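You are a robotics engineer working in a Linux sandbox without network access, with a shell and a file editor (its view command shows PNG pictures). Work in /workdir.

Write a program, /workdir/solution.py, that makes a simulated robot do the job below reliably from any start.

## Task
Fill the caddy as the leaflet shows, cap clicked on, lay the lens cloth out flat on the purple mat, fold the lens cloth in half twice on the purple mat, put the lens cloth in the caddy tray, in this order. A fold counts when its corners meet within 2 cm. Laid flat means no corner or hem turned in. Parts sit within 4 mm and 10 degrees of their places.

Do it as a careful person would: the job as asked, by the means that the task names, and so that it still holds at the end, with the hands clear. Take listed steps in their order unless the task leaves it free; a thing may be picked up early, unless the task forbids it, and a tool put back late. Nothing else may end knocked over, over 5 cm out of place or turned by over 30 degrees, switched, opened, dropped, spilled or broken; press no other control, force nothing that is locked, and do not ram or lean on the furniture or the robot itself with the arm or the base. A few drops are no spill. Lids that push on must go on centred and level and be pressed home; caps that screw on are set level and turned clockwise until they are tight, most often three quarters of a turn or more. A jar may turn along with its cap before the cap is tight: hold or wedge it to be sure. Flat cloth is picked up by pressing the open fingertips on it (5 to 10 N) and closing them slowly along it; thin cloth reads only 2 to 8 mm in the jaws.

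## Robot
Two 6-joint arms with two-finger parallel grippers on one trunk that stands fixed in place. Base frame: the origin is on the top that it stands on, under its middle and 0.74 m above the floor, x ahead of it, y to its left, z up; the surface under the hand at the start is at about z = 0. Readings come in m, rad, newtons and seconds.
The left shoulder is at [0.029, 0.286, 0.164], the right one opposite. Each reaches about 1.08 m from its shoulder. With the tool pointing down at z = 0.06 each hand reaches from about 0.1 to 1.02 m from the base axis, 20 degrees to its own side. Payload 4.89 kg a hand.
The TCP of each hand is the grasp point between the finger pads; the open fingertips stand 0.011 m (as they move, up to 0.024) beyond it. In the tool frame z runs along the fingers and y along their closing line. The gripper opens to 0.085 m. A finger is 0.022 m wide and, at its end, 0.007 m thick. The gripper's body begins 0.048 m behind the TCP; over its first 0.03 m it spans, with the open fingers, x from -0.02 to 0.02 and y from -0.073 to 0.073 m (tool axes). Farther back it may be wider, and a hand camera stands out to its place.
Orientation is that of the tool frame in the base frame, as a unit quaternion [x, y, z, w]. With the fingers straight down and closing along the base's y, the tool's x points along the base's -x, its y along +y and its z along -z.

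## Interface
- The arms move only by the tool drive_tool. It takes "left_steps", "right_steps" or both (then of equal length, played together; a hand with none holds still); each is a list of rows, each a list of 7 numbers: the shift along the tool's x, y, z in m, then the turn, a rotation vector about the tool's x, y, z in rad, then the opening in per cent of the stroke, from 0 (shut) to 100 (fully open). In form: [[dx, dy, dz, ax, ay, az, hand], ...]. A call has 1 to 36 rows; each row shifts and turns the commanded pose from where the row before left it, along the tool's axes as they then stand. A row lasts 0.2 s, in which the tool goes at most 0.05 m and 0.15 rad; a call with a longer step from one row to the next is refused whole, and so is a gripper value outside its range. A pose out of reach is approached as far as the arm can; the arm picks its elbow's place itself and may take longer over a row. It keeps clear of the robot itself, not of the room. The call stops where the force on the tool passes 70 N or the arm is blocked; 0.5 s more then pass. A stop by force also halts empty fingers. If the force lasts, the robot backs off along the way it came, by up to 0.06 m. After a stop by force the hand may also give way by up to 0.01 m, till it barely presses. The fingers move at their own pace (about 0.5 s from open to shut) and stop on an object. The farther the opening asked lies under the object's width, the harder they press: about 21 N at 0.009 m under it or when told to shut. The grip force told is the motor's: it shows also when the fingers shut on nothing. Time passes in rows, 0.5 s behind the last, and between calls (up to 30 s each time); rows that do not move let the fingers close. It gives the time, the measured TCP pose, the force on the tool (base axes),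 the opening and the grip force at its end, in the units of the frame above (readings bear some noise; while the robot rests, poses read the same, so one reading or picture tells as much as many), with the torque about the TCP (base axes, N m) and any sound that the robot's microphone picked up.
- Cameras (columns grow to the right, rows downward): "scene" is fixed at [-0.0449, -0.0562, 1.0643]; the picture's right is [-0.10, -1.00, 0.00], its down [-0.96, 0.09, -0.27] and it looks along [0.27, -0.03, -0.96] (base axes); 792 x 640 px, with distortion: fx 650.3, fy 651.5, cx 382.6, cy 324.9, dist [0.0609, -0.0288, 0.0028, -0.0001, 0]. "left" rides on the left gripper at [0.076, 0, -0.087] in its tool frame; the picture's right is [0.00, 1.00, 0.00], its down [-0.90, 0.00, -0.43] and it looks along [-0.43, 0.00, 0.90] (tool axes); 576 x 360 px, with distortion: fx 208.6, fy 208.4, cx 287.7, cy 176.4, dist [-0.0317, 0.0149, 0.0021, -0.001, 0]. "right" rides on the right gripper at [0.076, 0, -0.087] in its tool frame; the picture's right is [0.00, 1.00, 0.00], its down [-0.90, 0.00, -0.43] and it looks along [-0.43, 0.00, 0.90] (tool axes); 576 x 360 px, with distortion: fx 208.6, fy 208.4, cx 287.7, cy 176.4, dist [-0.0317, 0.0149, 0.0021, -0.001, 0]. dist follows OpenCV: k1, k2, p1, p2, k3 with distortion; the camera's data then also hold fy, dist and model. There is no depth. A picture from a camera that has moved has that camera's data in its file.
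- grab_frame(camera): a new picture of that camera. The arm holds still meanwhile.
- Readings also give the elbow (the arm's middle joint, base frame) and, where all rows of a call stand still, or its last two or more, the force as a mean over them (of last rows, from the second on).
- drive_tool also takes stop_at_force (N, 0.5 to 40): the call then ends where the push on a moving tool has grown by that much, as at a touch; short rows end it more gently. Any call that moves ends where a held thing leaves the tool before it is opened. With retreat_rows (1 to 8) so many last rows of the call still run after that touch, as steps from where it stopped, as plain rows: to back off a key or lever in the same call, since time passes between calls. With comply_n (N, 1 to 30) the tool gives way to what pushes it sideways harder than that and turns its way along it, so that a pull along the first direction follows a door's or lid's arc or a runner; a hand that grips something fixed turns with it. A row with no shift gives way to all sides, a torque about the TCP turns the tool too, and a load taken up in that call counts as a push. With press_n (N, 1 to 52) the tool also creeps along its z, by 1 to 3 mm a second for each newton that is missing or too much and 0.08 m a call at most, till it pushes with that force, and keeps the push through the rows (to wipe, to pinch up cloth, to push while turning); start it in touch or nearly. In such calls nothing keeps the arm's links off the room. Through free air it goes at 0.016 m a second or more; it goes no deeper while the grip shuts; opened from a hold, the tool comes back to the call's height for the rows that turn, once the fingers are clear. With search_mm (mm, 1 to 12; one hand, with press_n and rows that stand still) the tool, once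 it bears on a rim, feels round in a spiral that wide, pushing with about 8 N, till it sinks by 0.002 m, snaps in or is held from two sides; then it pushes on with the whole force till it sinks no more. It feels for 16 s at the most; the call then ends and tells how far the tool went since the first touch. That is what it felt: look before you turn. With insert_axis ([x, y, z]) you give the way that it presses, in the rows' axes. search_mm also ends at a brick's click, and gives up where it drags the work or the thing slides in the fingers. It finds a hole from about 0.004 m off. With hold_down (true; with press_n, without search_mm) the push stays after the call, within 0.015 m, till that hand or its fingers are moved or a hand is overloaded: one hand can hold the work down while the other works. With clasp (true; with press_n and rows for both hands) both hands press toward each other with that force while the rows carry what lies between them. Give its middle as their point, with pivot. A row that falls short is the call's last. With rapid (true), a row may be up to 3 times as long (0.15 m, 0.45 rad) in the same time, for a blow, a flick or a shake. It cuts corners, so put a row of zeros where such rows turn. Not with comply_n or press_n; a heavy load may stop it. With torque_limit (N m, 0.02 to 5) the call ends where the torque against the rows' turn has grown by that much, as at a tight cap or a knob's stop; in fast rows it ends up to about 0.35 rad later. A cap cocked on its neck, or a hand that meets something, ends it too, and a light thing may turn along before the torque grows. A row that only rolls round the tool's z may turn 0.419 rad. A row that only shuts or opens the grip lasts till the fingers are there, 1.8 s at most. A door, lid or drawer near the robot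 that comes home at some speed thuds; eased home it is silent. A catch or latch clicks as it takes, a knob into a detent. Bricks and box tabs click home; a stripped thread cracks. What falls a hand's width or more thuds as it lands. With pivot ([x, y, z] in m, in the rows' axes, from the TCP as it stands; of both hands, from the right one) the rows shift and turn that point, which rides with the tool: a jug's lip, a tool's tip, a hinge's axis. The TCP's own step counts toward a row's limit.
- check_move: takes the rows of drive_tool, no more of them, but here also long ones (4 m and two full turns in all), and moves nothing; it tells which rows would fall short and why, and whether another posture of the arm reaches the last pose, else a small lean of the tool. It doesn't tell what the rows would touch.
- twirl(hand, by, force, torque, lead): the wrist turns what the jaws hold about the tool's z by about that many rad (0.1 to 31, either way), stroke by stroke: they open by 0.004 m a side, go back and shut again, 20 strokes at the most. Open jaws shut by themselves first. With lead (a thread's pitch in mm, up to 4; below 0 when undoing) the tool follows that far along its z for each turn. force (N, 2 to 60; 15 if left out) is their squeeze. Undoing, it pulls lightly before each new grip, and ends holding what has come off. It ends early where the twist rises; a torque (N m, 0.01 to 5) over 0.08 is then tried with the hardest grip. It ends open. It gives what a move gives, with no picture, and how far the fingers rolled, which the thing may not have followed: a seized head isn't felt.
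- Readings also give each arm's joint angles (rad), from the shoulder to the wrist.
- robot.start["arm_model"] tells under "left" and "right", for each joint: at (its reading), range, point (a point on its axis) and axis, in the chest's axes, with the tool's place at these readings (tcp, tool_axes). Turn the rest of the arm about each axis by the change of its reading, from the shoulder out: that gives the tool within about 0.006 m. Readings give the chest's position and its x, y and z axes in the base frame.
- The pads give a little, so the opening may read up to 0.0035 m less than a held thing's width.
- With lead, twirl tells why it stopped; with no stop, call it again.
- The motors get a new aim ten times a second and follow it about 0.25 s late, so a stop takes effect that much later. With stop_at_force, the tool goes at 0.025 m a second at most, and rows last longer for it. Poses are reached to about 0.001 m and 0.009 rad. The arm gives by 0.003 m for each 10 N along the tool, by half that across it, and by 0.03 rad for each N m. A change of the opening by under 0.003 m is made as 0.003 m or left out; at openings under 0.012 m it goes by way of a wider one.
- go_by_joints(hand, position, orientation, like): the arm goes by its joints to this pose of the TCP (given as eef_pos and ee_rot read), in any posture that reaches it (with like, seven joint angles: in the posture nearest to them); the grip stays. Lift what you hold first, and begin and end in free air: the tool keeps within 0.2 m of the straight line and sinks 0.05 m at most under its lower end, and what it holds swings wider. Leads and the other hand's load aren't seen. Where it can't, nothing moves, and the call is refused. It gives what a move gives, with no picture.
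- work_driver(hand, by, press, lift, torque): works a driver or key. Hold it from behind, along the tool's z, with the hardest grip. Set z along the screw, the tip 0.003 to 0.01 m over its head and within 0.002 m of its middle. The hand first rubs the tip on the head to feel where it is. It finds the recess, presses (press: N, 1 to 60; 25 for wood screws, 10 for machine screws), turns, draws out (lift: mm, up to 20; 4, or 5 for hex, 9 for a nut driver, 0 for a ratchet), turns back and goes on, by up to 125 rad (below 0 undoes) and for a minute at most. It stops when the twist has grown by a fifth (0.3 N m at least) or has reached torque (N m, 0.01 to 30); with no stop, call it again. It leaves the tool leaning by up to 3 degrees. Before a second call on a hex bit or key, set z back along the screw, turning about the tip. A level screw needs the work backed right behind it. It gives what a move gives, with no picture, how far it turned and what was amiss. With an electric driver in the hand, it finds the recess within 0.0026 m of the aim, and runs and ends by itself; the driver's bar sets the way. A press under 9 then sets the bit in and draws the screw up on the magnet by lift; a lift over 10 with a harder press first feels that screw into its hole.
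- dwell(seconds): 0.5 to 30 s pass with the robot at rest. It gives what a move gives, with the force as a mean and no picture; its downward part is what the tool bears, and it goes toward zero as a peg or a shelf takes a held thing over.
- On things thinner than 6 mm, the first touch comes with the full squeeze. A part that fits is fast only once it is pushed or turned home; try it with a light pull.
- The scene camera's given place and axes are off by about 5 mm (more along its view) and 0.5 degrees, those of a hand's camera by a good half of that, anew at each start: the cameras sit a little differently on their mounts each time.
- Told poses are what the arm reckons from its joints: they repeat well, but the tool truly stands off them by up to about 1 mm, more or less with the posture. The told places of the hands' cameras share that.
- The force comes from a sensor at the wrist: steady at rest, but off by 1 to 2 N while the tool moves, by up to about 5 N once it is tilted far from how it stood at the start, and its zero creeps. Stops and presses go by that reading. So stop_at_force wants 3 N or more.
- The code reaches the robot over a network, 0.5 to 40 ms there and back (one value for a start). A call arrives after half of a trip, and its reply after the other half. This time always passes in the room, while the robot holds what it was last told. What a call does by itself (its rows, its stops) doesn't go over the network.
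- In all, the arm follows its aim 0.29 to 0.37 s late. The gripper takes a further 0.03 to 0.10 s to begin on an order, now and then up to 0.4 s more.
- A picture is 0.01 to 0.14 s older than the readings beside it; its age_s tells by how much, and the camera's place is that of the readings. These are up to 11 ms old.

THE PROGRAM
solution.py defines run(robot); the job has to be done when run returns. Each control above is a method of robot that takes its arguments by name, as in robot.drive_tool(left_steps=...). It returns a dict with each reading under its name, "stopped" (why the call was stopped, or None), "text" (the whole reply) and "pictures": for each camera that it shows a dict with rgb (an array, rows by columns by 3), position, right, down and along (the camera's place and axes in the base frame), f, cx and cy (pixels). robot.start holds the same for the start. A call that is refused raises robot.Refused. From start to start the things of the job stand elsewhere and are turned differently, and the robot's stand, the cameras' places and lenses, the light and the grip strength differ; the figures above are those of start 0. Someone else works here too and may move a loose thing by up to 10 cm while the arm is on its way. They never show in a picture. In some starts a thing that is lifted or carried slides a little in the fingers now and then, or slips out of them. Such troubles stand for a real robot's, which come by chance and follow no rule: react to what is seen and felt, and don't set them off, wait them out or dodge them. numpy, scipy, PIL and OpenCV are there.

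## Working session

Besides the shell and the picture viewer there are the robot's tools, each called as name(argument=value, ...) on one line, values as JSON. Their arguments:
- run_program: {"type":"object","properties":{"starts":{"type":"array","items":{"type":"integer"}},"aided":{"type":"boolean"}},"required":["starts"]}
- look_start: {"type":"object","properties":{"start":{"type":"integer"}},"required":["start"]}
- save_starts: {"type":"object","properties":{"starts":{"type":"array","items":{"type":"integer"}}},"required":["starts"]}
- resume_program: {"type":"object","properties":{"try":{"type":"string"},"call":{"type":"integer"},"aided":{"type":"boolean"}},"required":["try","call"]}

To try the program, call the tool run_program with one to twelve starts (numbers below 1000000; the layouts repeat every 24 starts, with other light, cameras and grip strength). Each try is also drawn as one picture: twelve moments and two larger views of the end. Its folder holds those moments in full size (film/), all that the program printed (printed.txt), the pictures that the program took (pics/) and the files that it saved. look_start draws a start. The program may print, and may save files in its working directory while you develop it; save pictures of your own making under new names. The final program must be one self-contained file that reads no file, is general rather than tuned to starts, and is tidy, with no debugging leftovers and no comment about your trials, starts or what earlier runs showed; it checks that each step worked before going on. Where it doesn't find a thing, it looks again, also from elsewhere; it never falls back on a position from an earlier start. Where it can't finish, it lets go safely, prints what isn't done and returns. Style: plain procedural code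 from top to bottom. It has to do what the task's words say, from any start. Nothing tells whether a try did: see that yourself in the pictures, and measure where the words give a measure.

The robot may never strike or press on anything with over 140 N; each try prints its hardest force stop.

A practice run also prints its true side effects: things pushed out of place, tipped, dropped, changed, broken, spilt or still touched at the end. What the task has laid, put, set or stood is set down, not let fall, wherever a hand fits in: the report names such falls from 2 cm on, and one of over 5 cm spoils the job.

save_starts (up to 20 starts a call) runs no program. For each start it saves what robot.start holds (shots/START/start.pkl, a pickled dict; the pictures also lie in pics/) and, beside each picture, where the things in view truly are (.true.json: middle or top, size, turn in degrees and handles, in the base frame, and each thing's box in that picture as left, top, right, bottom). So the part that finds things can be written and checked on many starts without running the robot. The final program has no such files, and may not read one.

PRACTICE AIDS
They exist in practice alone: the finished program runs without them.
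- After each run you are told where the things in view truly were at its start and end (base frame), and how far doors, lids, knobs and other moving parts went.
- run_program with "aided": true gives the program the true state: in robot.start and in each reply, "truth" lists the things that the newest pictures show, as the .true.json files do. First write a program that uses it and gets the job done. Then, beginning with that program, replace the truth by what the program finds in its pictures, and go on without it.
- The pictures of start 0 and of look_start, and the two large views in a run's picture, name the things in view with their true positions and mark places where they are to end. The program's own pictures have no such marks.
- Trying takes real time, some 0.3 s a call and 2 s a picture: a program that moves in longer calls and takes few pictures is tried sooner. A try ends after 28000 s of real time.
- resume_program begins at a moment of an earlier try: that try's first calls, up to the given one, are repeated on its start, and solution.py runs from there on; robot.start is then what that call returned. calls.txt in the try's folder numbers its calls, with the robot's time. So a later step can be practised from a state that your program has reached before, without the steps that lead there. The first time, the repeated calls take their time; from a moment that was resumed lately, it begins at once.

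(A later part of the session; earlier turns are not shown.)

View /workdir/view/a.png

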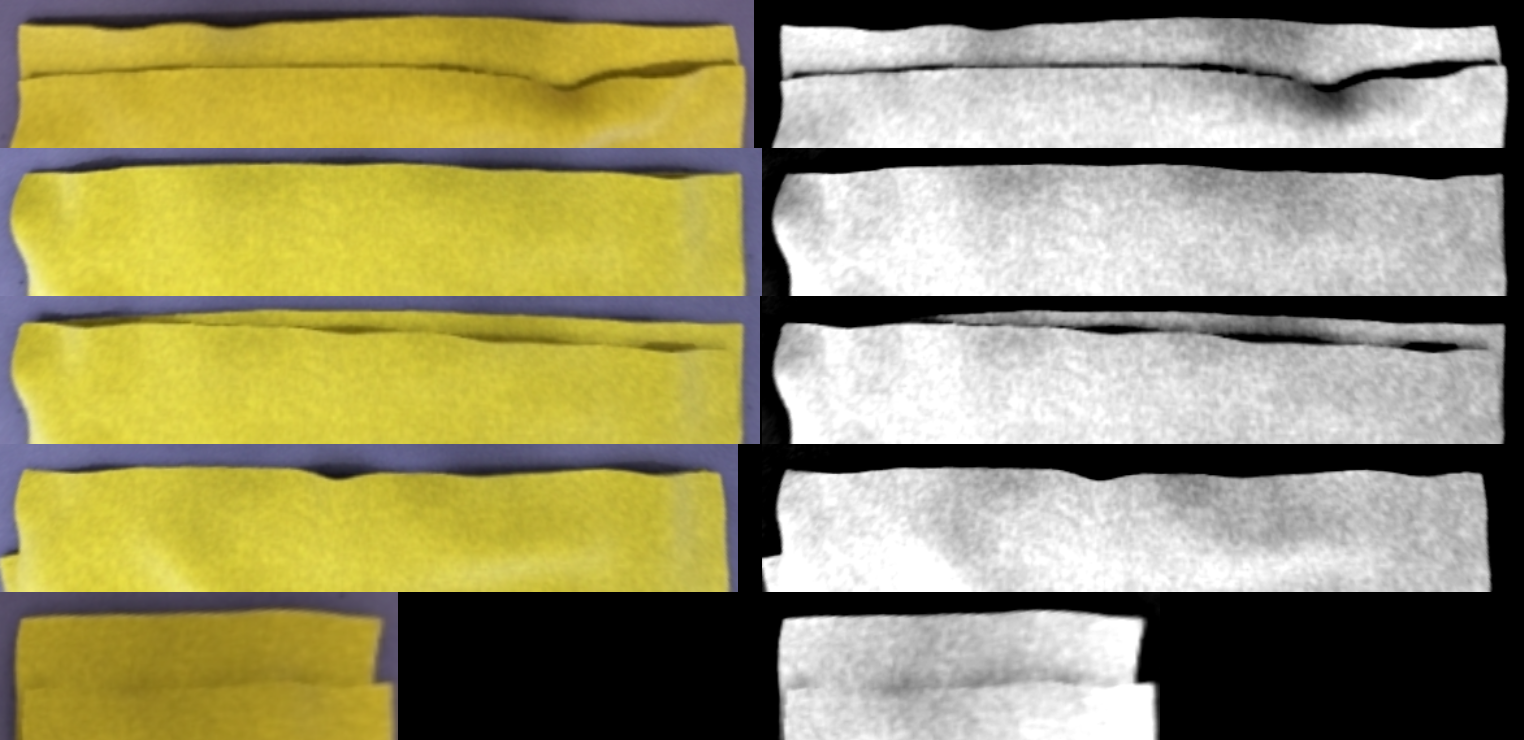

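```bash
cd /workdir && ls && wc -l src/*.py
```

```text
__pycache__
build.sh
crop.py
dev.py
mont.py
multi.sh
pics
plan.py
runs
shots
solution.py
src
start0
view
   52 src/cam.py
  256 src/cloth.py
   49 src/dbg.py
   35 src/exp.py
  144 src/find.py
   74 src/fold.py
   46 src/head.py
  240 src/motion.py
  252 src/parts.py
  146 src/room.py
  111 src/see.py
 1405 total
```

```bash
cd /workdir && cat src/motion.py src/cam.py
```

```text
import cv2
import numpy as np
from scipy import ndimage
from scipy.optimize import least_squares
from scipy.spatial.transform import Rotation

HANDS = ("left", "right")
OTHER = {"left": "right", "right": "left"}
SIDE = {"left": 1.0, "right": -1.0}
STROKE = 0.085
ARM_OFFSET = 0.134      # the tool stands this far beside the plane of the arm
ROLL_RANGE = 2.98
DOWN = np.diag([-1.0, 1.0, -1.0])
UP = np.array([0.0, 0.0, 1.0])

S = {}                  # the robot, its last readings and what is known of the room


class Trouble(Exception):
    """A step could not be done."""


# ---------------------------------------------------------------- geometry

def unit(v):
    v = np.asarray(v, float)
    return v / max(np.linalg.norm(v), 1e-12)


def wrap(a):
    return (a + np.pi) % (2 * np.pi) - np.pi


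def way(angle):
    return np.array([np.cos(angle), np.sin(angle)])


def angle_of(v):
    return float(np.arctan2(v[1], v[0]))


def across(v):
    return np.array([-v[1], v[0]])


def at(xy, z):
    return np.array([xy[0], xy[1], z], float)


def dist(a, b):
    return float(np.linalg.norm(np.asarray(a, float) - np.asarray(b, float)))


def pose(p, heading, lean=(0.0, 0.0)):
    """A tool pose: place, the way the hand camera faces, and the way the fingers lean (rad)."""
    return np.array([p[0], p[1], p[2], heading, lean[0], lean[1]], float)


def axes_of(q):
    tilt = Rotation.from_rotvec([q[5], -q[4], 0.0])
    return (tilt * Rotation.from_rotvec([0.0, 0.0, q[3]])).as_matrix() @ DOWN


def arm_bearing(hand, p):
    d = np.asarray(p[:2]) - S["base"][hand]
    return angle_of(d) + SIDE[hand] * np.arcsin(min(1.0, ARM_OFFSET / np.linalg.norm(d)))


def unwound(hand, q):
    """The same pose, its heading within the half turn either side of the arm's bearing."""
    q = np.array(q, float)
    bearing = arm_bearing(hand, q[:3] - 0.242 * axes_of(q)[:, 2])
    q[3] = bearing + wrap(q[3] - bearing)
    return q


def roll_of(hand, q):
    return wrap(q[3] - arm_bearing(hand, q[:3] - 0.242 * axes_of(q)[:, 2]))


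# ---------------------------------------------------------------- readings and moves

def note(reply):
    S["last"] = {**S.get("last", {}), **reply}
    S["snapped"] = S.get("snapped", False) or "snap" in reply["text"].partition("heard:")[2]
    return reply


def tool_frame(hand):
    r = S["last"]
    return np.array(r[hand + "_eef_pos"]), Rotation.from_quat(r[hand + "_ee_rot"]).as_matrix()


def here(hand):
    p, m = tool_frame(hand)
    z = m[:, 2]
    lean = unit(z[:2]) * np.arccos(np.clip(-z[2], -1, 1))
    level = Rotation.from_rotvec([-lean[1], lean[0], 0.0]).as_matrix() @ m
    return unwound(hand, pose(p, angle_of(-level[:, 0]), lean))


def width(hand):
    return S["last"][hand + "_gripper_width"]


def force(hand):
    return np.array(S["last"][hand + "_force"], float)


def rows_between(hand, poses, openings):
    p, m = tool_frame(hand)
    rows = []
    for q, opening in zip(poses, openings):
        n = axes_of(q)
        turn = Rotation.from_matrix(m.T @ n).as_rotvec()
        grip = float(np.clip(100 * opening / STROKE, 0, 100))
        rows.append([float(v) for v in (*(m.T @ (q[:3] - p)), *turn, grip)])
        p, m = q[:3], n
    return rows


def leg_rows(a, b, step):
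    turn = np.hypot(b[3] - a[3], dist(a[4:], b[4:]))
    return max(1, int(np.ceil(max(dist(a[:3], b[:3]) / step, turn / min(0.14, step * 6)))))


def drive(routes, step=0.045, grip=None, hold=0, **options):
    """Lead the hands along their lists of poses, leg by leg together, and then stand for some rows."""
    tracks = {h: [here(h)] for h in routes}
    for leg in zip(*routes.values()):
        goals = {h: unwound(h, q) for h, q in zip(routes, leg)}
        n = max(leg_rows(tracks[h][-1], goals[h], step) for h in routes)
        for h in routes:
            tracks[h] += list(np.linspace(tracks[h][-1], goals[h], n + 1)[1:])
    tracks = {h: t[1:] + [t[-1]] * hold for h, t in tracks.items()}
    for h in routes:
        if grip is not None:
            S["grip"][h] = grip[h] if isinstance(grip, dict) else grip
    total = len(next(iter(tracks.values())))
    reply = None
    for i in range(0, total, 36):
        steps = {h + "_steps": rows_between(h, t[i:i + 36], [S["grip"][h]] * 36) for h, t in tracks.items()}
        reply = note(S["robot"].drive_tool(**steps, **options))
        if reply["stopped"]:
            break
    return reply


def go(hand, *poses, **options):
    return drive({hand: list(poses)}, **options)


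def still(hands, openings, **options):
    """Rows that stand still while the fingers follow the openings."""
    steps = {}
    for h in hands:
        own = openings[h] if isinstance(openings, dict) else openings
        steps[h + "_steps"] = [[0.0] * 6 + [float(np.clip(100 * o / STROKE, 0, 100))] for o in own]
        S["grip"][h] = own[-1]
    return note(S["robot"].drive_tool(**steps, **options))


def shifted(hand, d):
    q = here(hand)
    q[:3] += d
    return q


def at_height(q, z):
    q = np.array(q, float)
    q[2] = z
    return q


def shortfall(routes):
    """What the robot says against these routes, or an empty text."""
    steps = {}
    for h, poses in routes.items():
        track = [here(h)]
        for q in poses:
            track += list(np.linspace(track[-1], unwound(h, q), 1 + min(3, 36 // len(poses)))[1:])
        steps[h + "_steps"] = rows_between(h, track[1:], [S["grip"][h]] * 36)
    text = S["robot"].check_move(**steps)["text"]
    return text if "fall short" in text else ""


def begin(robot):
    S.clear()
    S["robot"] = robot
    note(robot.start)
    S["base"] = {h: np.array([0.06, 0.42 * SIDE[h]]) for h in HANDS}
    S["mount"] = {h: np.zeros(6) for h in HANDS}
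    S["gain"], S["parts"], S["feet"], S["done"] = {}, {}, {}, []
    S["grip"] = {h: STROKE if width(h) > 0.08 else (0.0 if width(h) < 0.012 else width(h)) for h in HANDS}

def detour(hand, a, b):
    """Poses from a to b that pass in front of the pole and round the arm's own base."""
    a, b = unwound(hand, a), unwound(hand, b)
    for middle, radius in ((S["base"][hand], 0.3), (np.zeros(2), 0.12)):
        run = b[:2] - a[:2]
        t = (middle - a[:2]) @ run / max(run @ run, 1e-9)
        if 0.1 < t < 0.9 and dist(a[:2] + t * run, middle) < radius - 0.01 and np.linalg.norm(run) > 0.1:
            bearings = [angle_of(q[:2] - middle) for q in (a, b)]
            via = (a + b) / 2
            via[:2] = middle + way(np.mean(bearings)) * max(radius + 0.04, np.mean([dist(q[:2], middle) for q in (a, b)]))
            via[3] += wrap((roll_of(hand, a) + roll_of(hand, b)) / 2 - roll_of(hand, via))
            return detour(hand, a, via) + detour(hand, via, b)
    return [b]


def route_to(hand, goal, height):
    """Up to the height, across, and down to the goal."""
    start = here(hand)
    first, last = at_height(start, max(start[2], height)), at_height(goal, max(goal[2], height))
    if dist(start[:2], goal[:2]) < 0.01:
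        return [last, goal] if abs(wrap(start[3] - goal[3])) > 0.1 else [goal]
    return [first] * bool(first[2] > start[2] + 0.01) + detour(hand, first, last) + [goal] * bool(last[2] > goal[2])


def travel(hand, goal, height=0.15, **options):
    return go(hand, *route_to(hand, goal, height), **options)


def park(hand):
    """Swing the arm out to its own side, as far as there is room, to leave the table to the other one."""
    goal = pose([-0.1, 0.92 * SIDE[hand], 0.42], 2.1 * SIDE[hand])
    if "mat" not in S or SIDE[hand] * (goal[1] - S["mat"][1]) > 1.05:
        goal = pose([0.48, 0.45 * SIDE[hand], 0.42], 0.2 * SIDE[hand])
    if dist(here(hand)[:3], goal[:3]) > 0.02:
        travel(hand, goal, 0.3, step=0.049)


def in_reach(hand, xy):
    base = S["base"][hand]
    run = np.asarray(xy[:2]) - base
    past_pole = np.clip(-base @ run / (run @ run), 0, 1)
    return (0.29 < np.linalg.norm(run) < 0.87 and dist(xy[:2], S["base"][OTHER[hand]]) > 0.15
            and np.linalg.norm(base + past_pole * run) > 0.045)



# ---------------------------------------------------------------- cameras

def lens(pic):
    k = np.array([[pic["f"], 0, pic["cx"]], [0, pic.get("fy", pic["f"]), pic["cy"]], [0, 0, 1.0]])
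    return k, np.asarray(pic.get("dist", np.zeros(5)), float)


def camera_axes(pic):
    return np.array([pic["right"], pic["down"], pic["along"]], float)


def project(pic, points):
    """Pixels of points in the base frame; far outside the picture for what the camera cannot see."""
    k, (k1, k2, p1, p2, k3) = lens(pic)
    c = (np.asarray(points, float) - pic["position"]) @ camera_axes(pic).T
    depth = np.maximum(c[..., 2], 1e-6)
    x, y = c[..., 0] / depth, c[..., 1] / depth
    r2 = np.minimum(x * x + y * y, 4.0)
    radial = 1 + r2 * (k1 + r2 * (k2 + r2 * k3))
    u = k[0, 0] * (x * radial + 2 * p1 * x * y + p2 * (r2 + 2 * x * x)) + k[0, 2]
    v = k[1, 1] * (y * radial + p1 * (r2 + 2 * y * y) + 2 * p2 * x * y) + k[1, 2]
    return np.where((r2 < 4.0)[..., None], np.stack([u, v], -1), -1e4)


def rays(pic, pixels):
    k, d = lens(pic)
    pixels = np.asarray(pixels, float).reshape(-1, 1, 2)
    n = cv2.undistortPoints(pixels, k, d).reshape(-1, 2) if len(pixels) else np.zeros((0, 2))
    return np.c_[n, np.ones(len(n))] @ camera_axes(pic)


def on_level(pic, pixels, z):
    r = rays(pic, pixels)
    return (pic["position"] + r * ((z - pic["position"][2]) / r[:, 2:3]))[:, :2]


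def sample(image, pixels, outside=0.0):
    uv = np.asarray(pixels, np.float32)
    return cv2.remap(image, uv[..., 0], uv[..., 1], cv2.INTER_LINEAR, borderValue=(outside,) * 4)


def plan_grid(middle, half, cell):
    xs = np.arange(-half[0], half[0], cell) + middle[0]
    ys = np.arange(-half[1], half[1], cell) + middle[1]
    return np.stack(np.meshgrid(xs, ys, indexing="ij"), -1)


def from_above(pic, image, grid, z):
    """The image as it falls on the level z, at the places of the grid."""
    return sample(image, project(pic, np.dstack([grid, np.full(grid.shape[:2], z)])))
```

```bash
cd /workdir && cat src/cloth.py
```

```text
# ---------------------------------------------------------------- seeing the cloth

CLOTH_SIDE = 0.27
TOUCH = 0.026           # height of the TCP when the shut fingertips touch the mat
PINCH = 0.045           # opening from which the fingers gather a ridge of cloth
STEP = 0.002            # spacing of the points of an outline


def cloth_outline(pic, z=0.004):
    """The cloth's outline in plan, anticlockwise and evenly spaced, or None."""
    grid = plan_grid(on_mat(-0.08, 0.0), (0.42, 0.5), 0.001)
    mask = largest(from_above(pic, cv2.GaussianBlur(yellow(pic), (0, 0), 0.7), grid, z) > 0.5)
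    if mask.sum() < 2000:
        return None
    line = ndimage.gaussian_filter1d(outline_of(mask, grid), 1.5, axis=0, mode="wrap")
    line = line if area_of(line) > 0 else line[::-1]
    run = np.append(0, np.cumsum(np.linalg.norm(np.diff(line, axis=0, append=line[:1]), axis=1)))
    even = np.arange(0, run[-1], STEP)
    return np.stack([np.interp(even, run[:-1], line[:, k], period=run[-1]) for k in (0, 1)], -1)


def area_of(line):
    following = np.roll(line, -1, 0)
    return float(np.sum(line[:, 0] * following[:, 1] - line[:, 1] * following[:, 0]) / 2)


def tips_of(line):
    """The outline's convex corners: index, inner angle and the way inward."""
    back, ahead = (np.roll(line, k * 15, 0) - np.roll(line, k * 3, 0) for k in (1, -1))
    angle = (np.arctan2(back[:, 1], back[:, 0]) - np.arctan2(ahead[:, 1], ahead[:, 0])) % (2 * np.pi)
    a, b = np.roll(line, 10, 0) - line, np.roll(line, -10, 0) - line
    sharp = (np.arctan2(a[:, 1], a[:, 0]) - np.arctan2(b[:, 1], b[:, 0])) % (2 * np.pi)
    peaks = np.flatnonzero((sharp == ndimage.minimum_filter1d(sharp, 21, mode="wrap")) & (sharp < 2.6))
    return [(i, angle[i], way(angle_of(ahead[i]) + angle[i] / 2)) for i in peaks]


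def stand_by(hand):
    return pose([*on_mat(0.08, 0.38 * SIDE[hand]), 0.3], -1.57 if hand == "left" else 0.0)


def view_cloth():
    """With both hands off it, the cloth's outline as seen from above the mat."""
    drive({"left": [at_height(here("left"), max(0.2, here("left")[2])), stand_by("left")],
           "right": [at_height(here("right"), max(0.2, here("right")[2])), pose([*on_mat(-0.01, 0.0), 0.36], 0.0)]}, grip=STROKE)
    return cloth_outline(look("right"))


# ---------------------------------------------------------------- holding the cloth

def has_cloth(hand):
    return width(hand) > 0.0008


def press_down(hands, newtons=6):
    """Let the fingertips sink till they bear on what is under them."""
    for _ in range(3):
        still(hands, {h: [S["grip"][h]] * 4 for h in hands}, press_n=newtons)
        if all(force(h)[2] > newtons / 2 for h in hands):
            return


def pinch(goals, opening=PINCH):
    """Press the open fingertips on the cloth and shut them; a hand that stays empty tries again, wider."""
    for _ in range(3):
        hands = list(goals)
        drive({h: [at_height(q, q[2] + 0.03), at_height(q, q[2] + 0.004)] for h, q in goals.items()}, grip=opening)
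        press_down(hands)
        still(hands, [0.0] * 2, press_n=6)
        drive({h: [shifted(h, [0, 0, 0.02])] for h in hands}, hold=1)
        say("pinch")
        goals = {h: q for h, q in goals.items() if not has_cloth(h)}
        if not goals:
            return True
        opening += 0.008
    return False


def release(hands):
    """Open the fingers and rise."""
    still(hands, [0.03] * 2)
    drive({h: [shifted(h, [0, 0, 0.008])] for h in hands})
    drive({h: [shifted(h, [0, 0, 0.03]), at_height(here(h), 0.14)] for h in hands}, grip=0.04)


def fetch_heap():
    """Pinch the heap's nearest tip, and draw it out as a tail over the mat."""
    park("left")
    travel("right", pose([*on_mat(-0.1, 0.17), 0.25], 2.3), 0.2, grip=STROKE)
    line = cloth_outline(look("right"), 0.012)
    travel("right", pose([*(line.mean(0) + [0.06, -0.01]), 0.2], 2.6), 0.2)
    line = cloth_outline(look("right"), 0.012)
    for i, angle, inward in sorted(tips_of(line), key=lambda tip: -line[tip[0]][0]):
        q = pose([*(line[i] + 0.02 * inward), TOUCH], angle_of(inward))
        if abs(roll_of("right", q)) > ROLL_RANGE - 0.1:
            q[3] += np.pi
        if shortfall({"right": [at_height(q, 0.12), q]}):
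            continue
        go("right", at_height(q, 0.12), grip=0.045)
        if pinch({"right": (q, inward)}, {"right": 0.045}):
            break
    go("right", at_height(here("right"), 0.44))
    go("right", pose([*on_mat(0.0, 0.24), 0.44], 1.57 if abs(wrap(here("right")[3] - 1.57)) < 2 else 0), hold=2)
    go("right", pose([*on_mat(-0.03, -0.15), 0.035], here("right")[3]), step=0.035)
    release(["right"])
    travel("left", stand_by("left"), 0.3)


def edge_options(line):
    """Pairs of the outline's corners, best first: the more they look like the ends of one hem, the better."""
    tips, options = tips_of(line), []
    for i, first, _ in tips:
        for j, second, _ in tips:
            length = dist(line[i], line[j])
            if not 0.14 < length < 0.31:
                continue
            arc = np.roll(line, -i, 0)[:(j - i) % len(line) + 1]
            bulge = (arc - line[i]) @ across(unit(line[i] - line[j]))
            if len(arc) * STEP > 1.6 * length:
                continue
            trailing = sorted((line[[i, j]] - line.mean(0)) @ S["trail"] - ((line - line.mean(0)) @ S["trail"]).max())
            cost = (abs(CLOTH_SIDE - length) / 0.02 + np.abs(bulge).max() / 0.012
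                    + (abs(first - 1.57) + abs(second - 1.57)) / 0.5 - trailing[1] / 0.015 - trailing[0] / 0.15)
            options.append((cost, i, j, np.abs(bulge).max()))
    return sorted(options)


def inside(line, points):
    contour = line.astype(np.float32)
    return np.array([cv2.pointPolygonTest(contour, (float(x), float(y)), False) > 0 for x, y in points])


def over_mat(points, margin=0.0):
    own = placed(np.array([0, 0, -S["mat"][2]]), np.asarray(points) - S["mat"][:2])
    return np.all(np.abs(own) < S["mat"][3:5] / 2 - margin, axis=-1)


def good_footing(line, xy, heading, opening):
    """Whether both fingertips come down on the cloth, and on one level: the mat's edge is a step."""
    marks = [placed(np.array([*xy, heading]), [[s, side * (opening / 2 + t)] for s in (-0.009, -0.003, 0.003, 0.009) for t in (0.0, 0.005)])
             for side in (-1, 1)]
    return (all(inside(line, mark).mean() >= 0.5 for mark in marks)
            and all(len({over_mat(mark, margin).any() for mark in marks}) == 1 for margin in (-0.003, 0.003)))


def corner_pinch(line, tip, along, outward, neat):
    """Where to pinch a corner, the way inward there, the heading and the opening."""
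    i, angle, inward = tip
    if neat:
        kind, a, e, opening = VARIANTS[S["variant"]][:4]
        heading = {"across": angle_of(along), "along": angle_of(outward), "diag": angle_of(inward)}[kind]
        spot = line[i] + a * along - e * outward
        if over_mat(spot, 0.022):
            return spot, {"across": -outward, "along": along, "diag": inward}[kind], heading, opening
    for depth in np.arange(0.022, 0.07, 0.004):
        for turn in (0.0, 0.4, -0.4, 0.8, -0.8):
            if good_footing(line, line[i] + depth * inward, angle_of(inward) + turn, 0.032):
                return line[i] + depth * inward, inward, angle_of(inward) + turn, 0.032
    return line[i] + 0.03 * inward, inward, angle_of(inward), 0.032


def pair_at(middle, z, span, turn):
    """Poses of both hands holding the cloth between them; at turn 0 the left one is at +y."""
    return {h: pose([*(middle + SIDE[h] * span / 2 * way(np.pi / 2 + turn)), z], S["hold"][h] + turn) for h in HANDS}


def move_pair(*stands, **options):
    return drive({h: [stand[h] for stand in stands] for h in HANDS}, **options)


def pair_now():
    a, b = here("left")[:2], here("right")[:2]
    return (a + b) / 2, dist(a, b), wrap(angle_of(a - b) - np.pi / 2)


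def plan_pair(line, i, j, straight):
    """Which hand pinches which of two corners and how; gives the pinches and the way to lay, or None."""
    tips = {tip[0]: tip for tip in tips_of(line)}
    along = unit(line[j] - line[i])
    outward = -across(along)
    ends = [corner_pinch(line, tips[i], along, outward, straight), corner_pinch(line, tips[j], -along, outward, straight)]
    plans = []
    for order in (ends, ends[::-1]):
        turn = wrap(angle_of(order[0][0] - order[1][0]) - np.pi / 2)
        for flips in ((0, 0), (0, 1), (1, 0), (1, 1)):
            goals = {h: pose([*end[0], TOUCH], end[2] + np.pi * flip) for h, end, flip in zip(HANDS, order, flips)}
            rolls = [abs(roll_of(h, q) - t * turn) for h, q in goals.items() for t in (0, 1)]
            room = min(hand_clearance(q, 0.04) for q in goals.values())
            if abs(turn) < 1.9 and max(rolls) < ROLL_RANGE - 0.15 and room > 0.005:
                cameras = np.sin(goals["right"][3] - turn) + 0.3 * np.sin(goals["left"][3] - turn)
                plans.append((abs(turn) + cameras + 0.1 * max(rolls), goals, order, turn))
    for _, goals, order, turn in sorted(plans, key=lambda plan: plan[0]):
        if not shortfall({h: [at_height(here(h), 0.2), at_height(q, 0.14), q] for h, q in goals.items()}):
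            return ({h: (goals[h], end[1]) for h, end in zip(HANDS, order)}, {h: end[3] for h, end in zip(HANDS, order)},
                    np.sign(outward @ way(turn)))
    return None


VARIANTS = [("across", 0.016, 0.018, 0.022, "back"), ("across", 0.014, 0.015, 0.016, "reverse"), ("along", 0.019, 0.006, 0.022, "plain"),
            ("along", 0.019, 0.006, 0.022, "apart"), ("diag", 0.013, 0.013, 0.026, "reverse"), ("along", 0.016, 0.004, 0.016, "reverse")]


def spread(goals, openings, sense, neat):
    """Lift the cloth by two corners, draw it taut, and lay it down trailing over the mat."""
    drive({h: [at_height(here(h), 0.2), at_height(q, 0.14)] for h, (q, _) in goals.items()}, grip=openings)
    if not pinch(goals, openings):
        return release(HANDS)
    middle, span, turn = pair_now()
    S["hold"] = {h: here(h)[3] - turn for h in HANDS}
    start = on_mat(-0.16 * sense, 0.03)
    over = (middle + on_mat(0.0, 0.03)) / 2
    move_pair(pair_at(over, 0.2, span, turn * 0.8), pair_at((over + start) / 2, 0.33, span - 0.005, turn * 0.4),
              pair_at(start, 0.33, span - 0.01, 0.0), hold=2)
    say("taut", move_pair(pair_at(start, 0.33, 0.4, 0.0), step=0.004, stop_at_force=3.0))
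    span = pair_now()[1] - 0.007
    log("span %.3f" % span, force("left"), force("right"))
    if all(has_cloth(h) for h in HANDS):
        move_pair(pair_at(start, 0.33, span, 0.0))
    else:
        span = 0.24
    y = max(0.005, span / 2 - (0.125 if np.sin(S["hold"]["right"]) < 0 else 0.1))
    how = VARIANTS[S["variant"]][4] if neat else "plain"
    end = {"back": 0.122}.get(how, 0.13)
    move_pair(pair_at(on_mat(-0.16 * sense, 0.02), 0.28, span, 0.0), pair_at(on_mat(0.08 * sense, y), 0.075, span, 0.0),
              pair_at(on_mat(0.13 * sense, y), 0.06, span, 0.0), pair_at(on_mat(end * sense, y), TOUCH + 0.004, span, 0.0), step=0.025)
    say("laid")
    if how in ("reverse", "apart"):
        still(HANDS, [0.0] * 2, press_n=4)
        still(HANDS, [0.03] * 2, press_n=4)
        if how == "apart":
            drive({h: [shifted(h, [0, SIDE[h] * 0.025, 0])] for h in HANDS}, step=0.006, press_n=4)
    release(HANDS)
    S["trail"] = np.array([-sense, 0.0])


def lay_flat():
    S["cloth_log"] = True
    fetch_heap()
    S["trail"], S["variant"], tested, last = np.array([0.0, 1.0]), int(1e4 * abs(S["mat"][2]) * 7) % 6, 0, None
    for _ in range(9):
        line = view_cloth()
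        say("view"); log("area %.4f" % area_of(line))
        if last is not None:
            c = np.array(T("lens cloth")["own_corners"])[:, :2]
            log("RESULT v%d" % last, "open %.2f" % T("lens cloth")["lies_open"], "area %.3f" % (area_of(line) / 0.0729), np.round(1000 * np.linalg.norm(c - np.roll(c, 1, 0), axis=1)), "top", T("lens cloth")["top_z"], "pic", S["n"])
        if tested == 5:
            break
        tips, last = {tip[0]: tip[1] for tip in tips_of(line)}, None
        for cost, i, j, bulge in edge_options(line)[:5]:
            neat = bulge < 0.012 and dist(line[i], line[j]) > 0.245 and all(1.25 < tips[k] < 1.9 for k in (i, j))
            plan = plan_pair(line, i, j, neat)
            log("option %.1f" % cost, neat, np.round(line[i], 3), np.round(line[j], 3), "%.3f" % bulge, plan and [(np.round(q[:4], 3).tolist(), plan[1][h]) for h, (q, _) in plan[0].items()])
            if plan:
                spread(*plan, neat)
                if neat:
                    last, tested, S["variant"] = S["variant"], tested + 1, (S["variant"] + 1) % 6
                break
```

```bash
cd /workdir && cat src/fold.py src/dbg.py src/exp.py build.sh
```

```text
# ---------------------------------------------------------------- folding

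def corners_of(line):
    """The corners of a box-like outline: near right, far right, far left, near left."""
    turn = wrap(4 * np.radians(cv2.minAreaRect(line.astype(np.float32))[2])) / 4
    return np.array([line[np.argmax(line @ way(turn + k))] for k in np.radians([-135, -45, 45, 135])])


def crossing(line, a, b):
    """Where the straight line from a to b meets the outline at its two ends."""
    u = unit(b - a)
    s = (line[np.abs((line - a) @ across(u)) < 0.015] - a) @ u
    return [a + u * np.median(s[half]) for half in (s < dist(a, b) / 2, s > dist(a, b) / 2)]


def leaning_on(spot, inward, lean):
    """The pose, camera outward and fingers leaning inward, at which the fingertips' outer ends touch the spot."""
    reach = 0.011 * np.cos(lean) - 0.023 * np.sin(lean)
    return pose([*(spot + reach * inward), TOUCH + 0.001], angle_of(inward), lean * inward)


def carry_and_lay(goals, crease, drag):
    """Lift the cloth by its fold line, and lay it down trailing so that the line ends at that place."""
    middle = np.mean([here(h)[:2] for h in goals], axis=0)
    a, b = (here(h)[:2] for h in goals)
    turn = wrap(2 * (angle_of(across(drag)) - angle_of(a - b))) / 2
    spin = np.array([0, 0, turn])
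    held = {h: here(h) for h in goals}

    def stand(back, z):
        return {h: pose([*(crease - back * drag + placed(spin, q[:2] - middle)), z], q[3] + turn, placed(spin, q[4:])) for h, q in held.items()}

    move_pair({h: at_height(q, 0.17) for h, q in held.items()}, stand(0.17, 0.17), step=0.02, hold=2)
    say("hang")
    move_pair(stand(0.17, 0.15), stand(0.02, 0.05), stand(0.0, TOUCH + 0.005), step=0.015)
    say("laid")
    kept = all(has_cloth(h) for h in goals)
    release(HANDS)
    return kept


def draw_along(spots, shifts):
    """Press the fingertips lightly on the cloth at the poses, and draw them along it."""
    hands = list(spots)
    drive({h: [at_height(here(h), max(0.07, here(h)[2])), at_height(q, 0.07), at_height(q, q[2] + 0.004)] for h, q in spots.items()}, grip=0.014)
    press_down(hands, 3)
    drive({h: [shifted(h, [*shifts[h], 0.0])] for h in hands}, step=0.005, press_n=3)
    drive({h: [shifted(h, [0, 0, 0.03])] for h in hands})


def smooth(line):
    """Draw the corners outward, the far ones and then the near ones."""
    c = corners_of(line)
    middle = c.mean(0)
    ahead, left = unit(c[1] + c[2] - 2 * middle), unit(c[2] + c[3] - 2 * middle)
    for sense, pair in ((1, {"right": c[1], "left": c[2]}), (-1, {"right": c[0], "left": c[3]})):
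        spots = {h: pose([*(p - 0.02 * sense * ahead - 0.018 * SIDE[h] * left), TOUCH + 0.001], angle_of(-left)) for h, p in pair.items()}
        draw_along(spots, {h: 0.008 * sense * ahead + 0.018 * SIDE[h] * left for h in HANDS})
        say("drawn")


def fold_pinches(line):
    c = corners_of(line)
    ends = dict(zip(("right", "left"), crossing(line, (c[0] + c[1]) / 2, (c[2] + c[3]) / 2)))
    u = unit(ends["left"] - ends["right"])
    return {h: pose([*(ends[h] - SIDE[h] * 0.011 * u), TOUCH], angle_of(-u)) for h in HANDS}


def fold_on(goals, opening, crease, drag):
    drive({h: [at_height(here(h), 0.2), at_height(q, 0.14)] for h, q in goals.items()}, grip=opening)
    if not pinch(goals, opening):
        return release(HANDS)
    snap("left", "held"); snap("right", "held")
    return carry_and_lay(goals, crease, drag)
import time as _time, pickle as _pickle
_T0 = _time.time()
_N = {'brush': 'dust brush', 'tube': 'swab tube', 'bottle': 'mist bottle', 'cap': 'mist bottle cap'}
_TR = {}
def log(*a):
    with open("log.txt", "a") as f: print(*a, file=f)
def T(name):
    return _TR.get(_N.get(name, name))
def keep(p, cam, tag, truth=None):
    S["n"] = S.get("n", 0) + 1
    _pickle.dump(({**p, "gain": S["gain"].get(cam, np.ones(3, np.float32)), "mount": S["mount"].get(cam)}, truth, {k: v for k, v in S["last"].items() if k not in ("pictures", "truth", "text", "arm_model")}), open("v%03d_%s_%s.pkl" % (S["n"], cam, tag or ""), "wb"))
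def snap(cam, tag=None):
    S["tag"] = tag
    return look(cam) if cam != "scene" else S["robot"].grab_frame(camera=cam)["pictures"][cam]
class _Robot:
    def __init__(self, robot):
        self.r = robot; self.start = robot.start; self.Refused = robot.Refused; self.calls = 0
        for t in robot.start.get("truth", []): _TR[t["name"]] = t
    def __getattr__(self, name):
        def call(**k):
            r = getattr(self.r, name)(**k); self.calls += 1
            for t in r.get("truth", []): _TR[t["name"]] = t
            if name == "grab_frame":
                p = r["pictures"][k["camera"]]
                if k["camera"] not in S["gain"] and k["camera"] != "scene": S["gain"][k["camera"]] = grey_gain(p)
                keep(p, k["camera"], S.pop("tag", None) or __import__("sys")._getframe(3).f_code.co_name, r.get("truth"))
            elif name == "check_move":
                if "fall short" in r["text"]: log("  check:", r["text"][:150].replace("\n", " "))
            else:
                snd = [l for l in r["text"].split("\n") if "sound" in l.lower() or "heard" in l.lower()]
                if snd or (r.get("stopped") and "stop_at_force" not in k): log("  #%d t=%.0f STOP" % (self.calls, r["time_s"]), str(r.get("stopped"))[:160], snd)
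            return r
        return call
def restore():
    S.update(_pickle.loads(__import__("base64").b64decode(_STATE))); S["robot"].calls = _CALL0
def say(tag, r=None):
    _pickle.dump({k: v for k, v in S.items() if k not in ("robot", "last", "views", "n", "cloth", "grip")}, open("state_%d.pkl" % S["robot"].calls, "wb"))
    c = T("lens cloth") if S.get("cloth_log") else None
    f = lambda v: " ".join("%.0f" % (1000 * x) for x in v)
    log("[%s] #%d t=%.0f/%.0f" % (tag, S["robot"].calls, S["last"]["time_s"], _time.time() - _T0), " | ".join("%s %s h%.1f w%.1f" % (h[0], f(here(h)[:3]), here(h)[3], 1000 * width(h)) for h in HANDS if abs(here(h)[1]) < 0.85), ((r or {}).get("stopped") or "")[:70],
        ("C " + ", ".join(f(k) for k in c["own_corners"]) + " open %.2f top %.0f" % (c["lies_open"], 1000 * c["top_z"])) if c else "")
def debug_part(name, old, place):
    t = T(name)
    if t is None or place is None: return log("part", name, old, place)
    h = [k for k in HANDS if abs(here(k)[1]) < 0.85][0]
    u = way(here(h)[3]); e = place[:2] - t["centre"][:2]
    log("part", name, "survey err", np.round(1000 * (old[:2] - t["centre"][:2]), 1), "close err along %.1f across %.1f" % (1000 * e @ u, 1000 * e @ across(u)), "yaw %.1f" % (np.degrees(place[2]) - t["yaw"]) if name == "brush" else "")




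def corners():
    return np.array(T("lens cloth")["own_corners"])


def close(edge, inward, tag="close"):
    travel("right", pose([*(edge + 0.045 * inward), 0.1], angle_of(inward), 0.3 * inward), 0.1, grip=STROKE); return snap("right", tag)


def run(robot):
    begin(_Robot(robot)); restore()
    try:
        smooth(view_cloth())
        line = view_cloth(); say("view")
        fold_on(fold_pinches(line), 0.036, on_mat(-0.075, 0.02), way(S["mat"][2] + np.pi))
        line = view_cloth(); say("view")
        c = corners_of(line)
        crease, edge = crossing(line, (c[0] + c[3]) / 2, (c[1] + c[2]) / 2)
        inward = unit(crease - edge); log("width %.4f" % dist(crease, edge))
        close(edge, inward)
        spots = {h: pose([*(crease - 0.035 * inward - SIDE[h] * 0.075 * across(inward)), TOUCH + 0.003], angle_of(SIDE[h] * across(inward))) for h in HANDS}
        draw_along(spots, {h: 0.011 * inward for h in HANDS}); say("drawn")
        line = view_cloth(); say("view")
        close(edge, inward)
        c = corners_of(line)
        crease, edge = crossing(line, (c[0] + c[3]) / 2, (c[1] + c[2]) / 2); log("width %.4f" % dist(crease, edge))
        travel("right", pose([*(crease + 0.03 * inward), 0.2], 0.0), 0.2)
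        fold_on({"left": leaning_on(edge + 0.004 * inward, inward, 0.25), "right": leaning_on(crease - 0.008 * inward, -inward, 0.2)}, 0.038, on_mat(-0.02, 0.1), way(S["mat"][2] + np.pi / 2))
        line = view_cloth(); say("view")
        c = corners_of(line)
        close((c[0] + c[1]) / 2, np.array([0, 1.0]))
    except Trouble as e:
        print("TROUBLE", e)
    say("end")
#!/bin/bash
cd /workdir/src; for f in motion cam see room find parts cloth fold dbg exp; do [ -f $f.py ] && { cat $f.py; echo; }; done > ../solution.py; cd ..
if [ -n "$1" ]; then python3 - "$1" "$2" >> solution.py <<'P'
import sys,glob,base64,re
fs=sorted(glob.glob(sys.argv[1]+'/state_*.pkl'),key=lambda f:int(re.findall(r'state_(\d+)',f)[0]))
f=[f for f in fs if int(re.findall(r'state_(\d+)',f)[0])<=int(sys.argv[2])][-1]
print('_STATE = %r'%base64.b64encode(open(f,'rb').read()).decode()); print('_CALL0 = %s'%sys.argv[2])
P
fi
python3 -m py_compile solution.py
```

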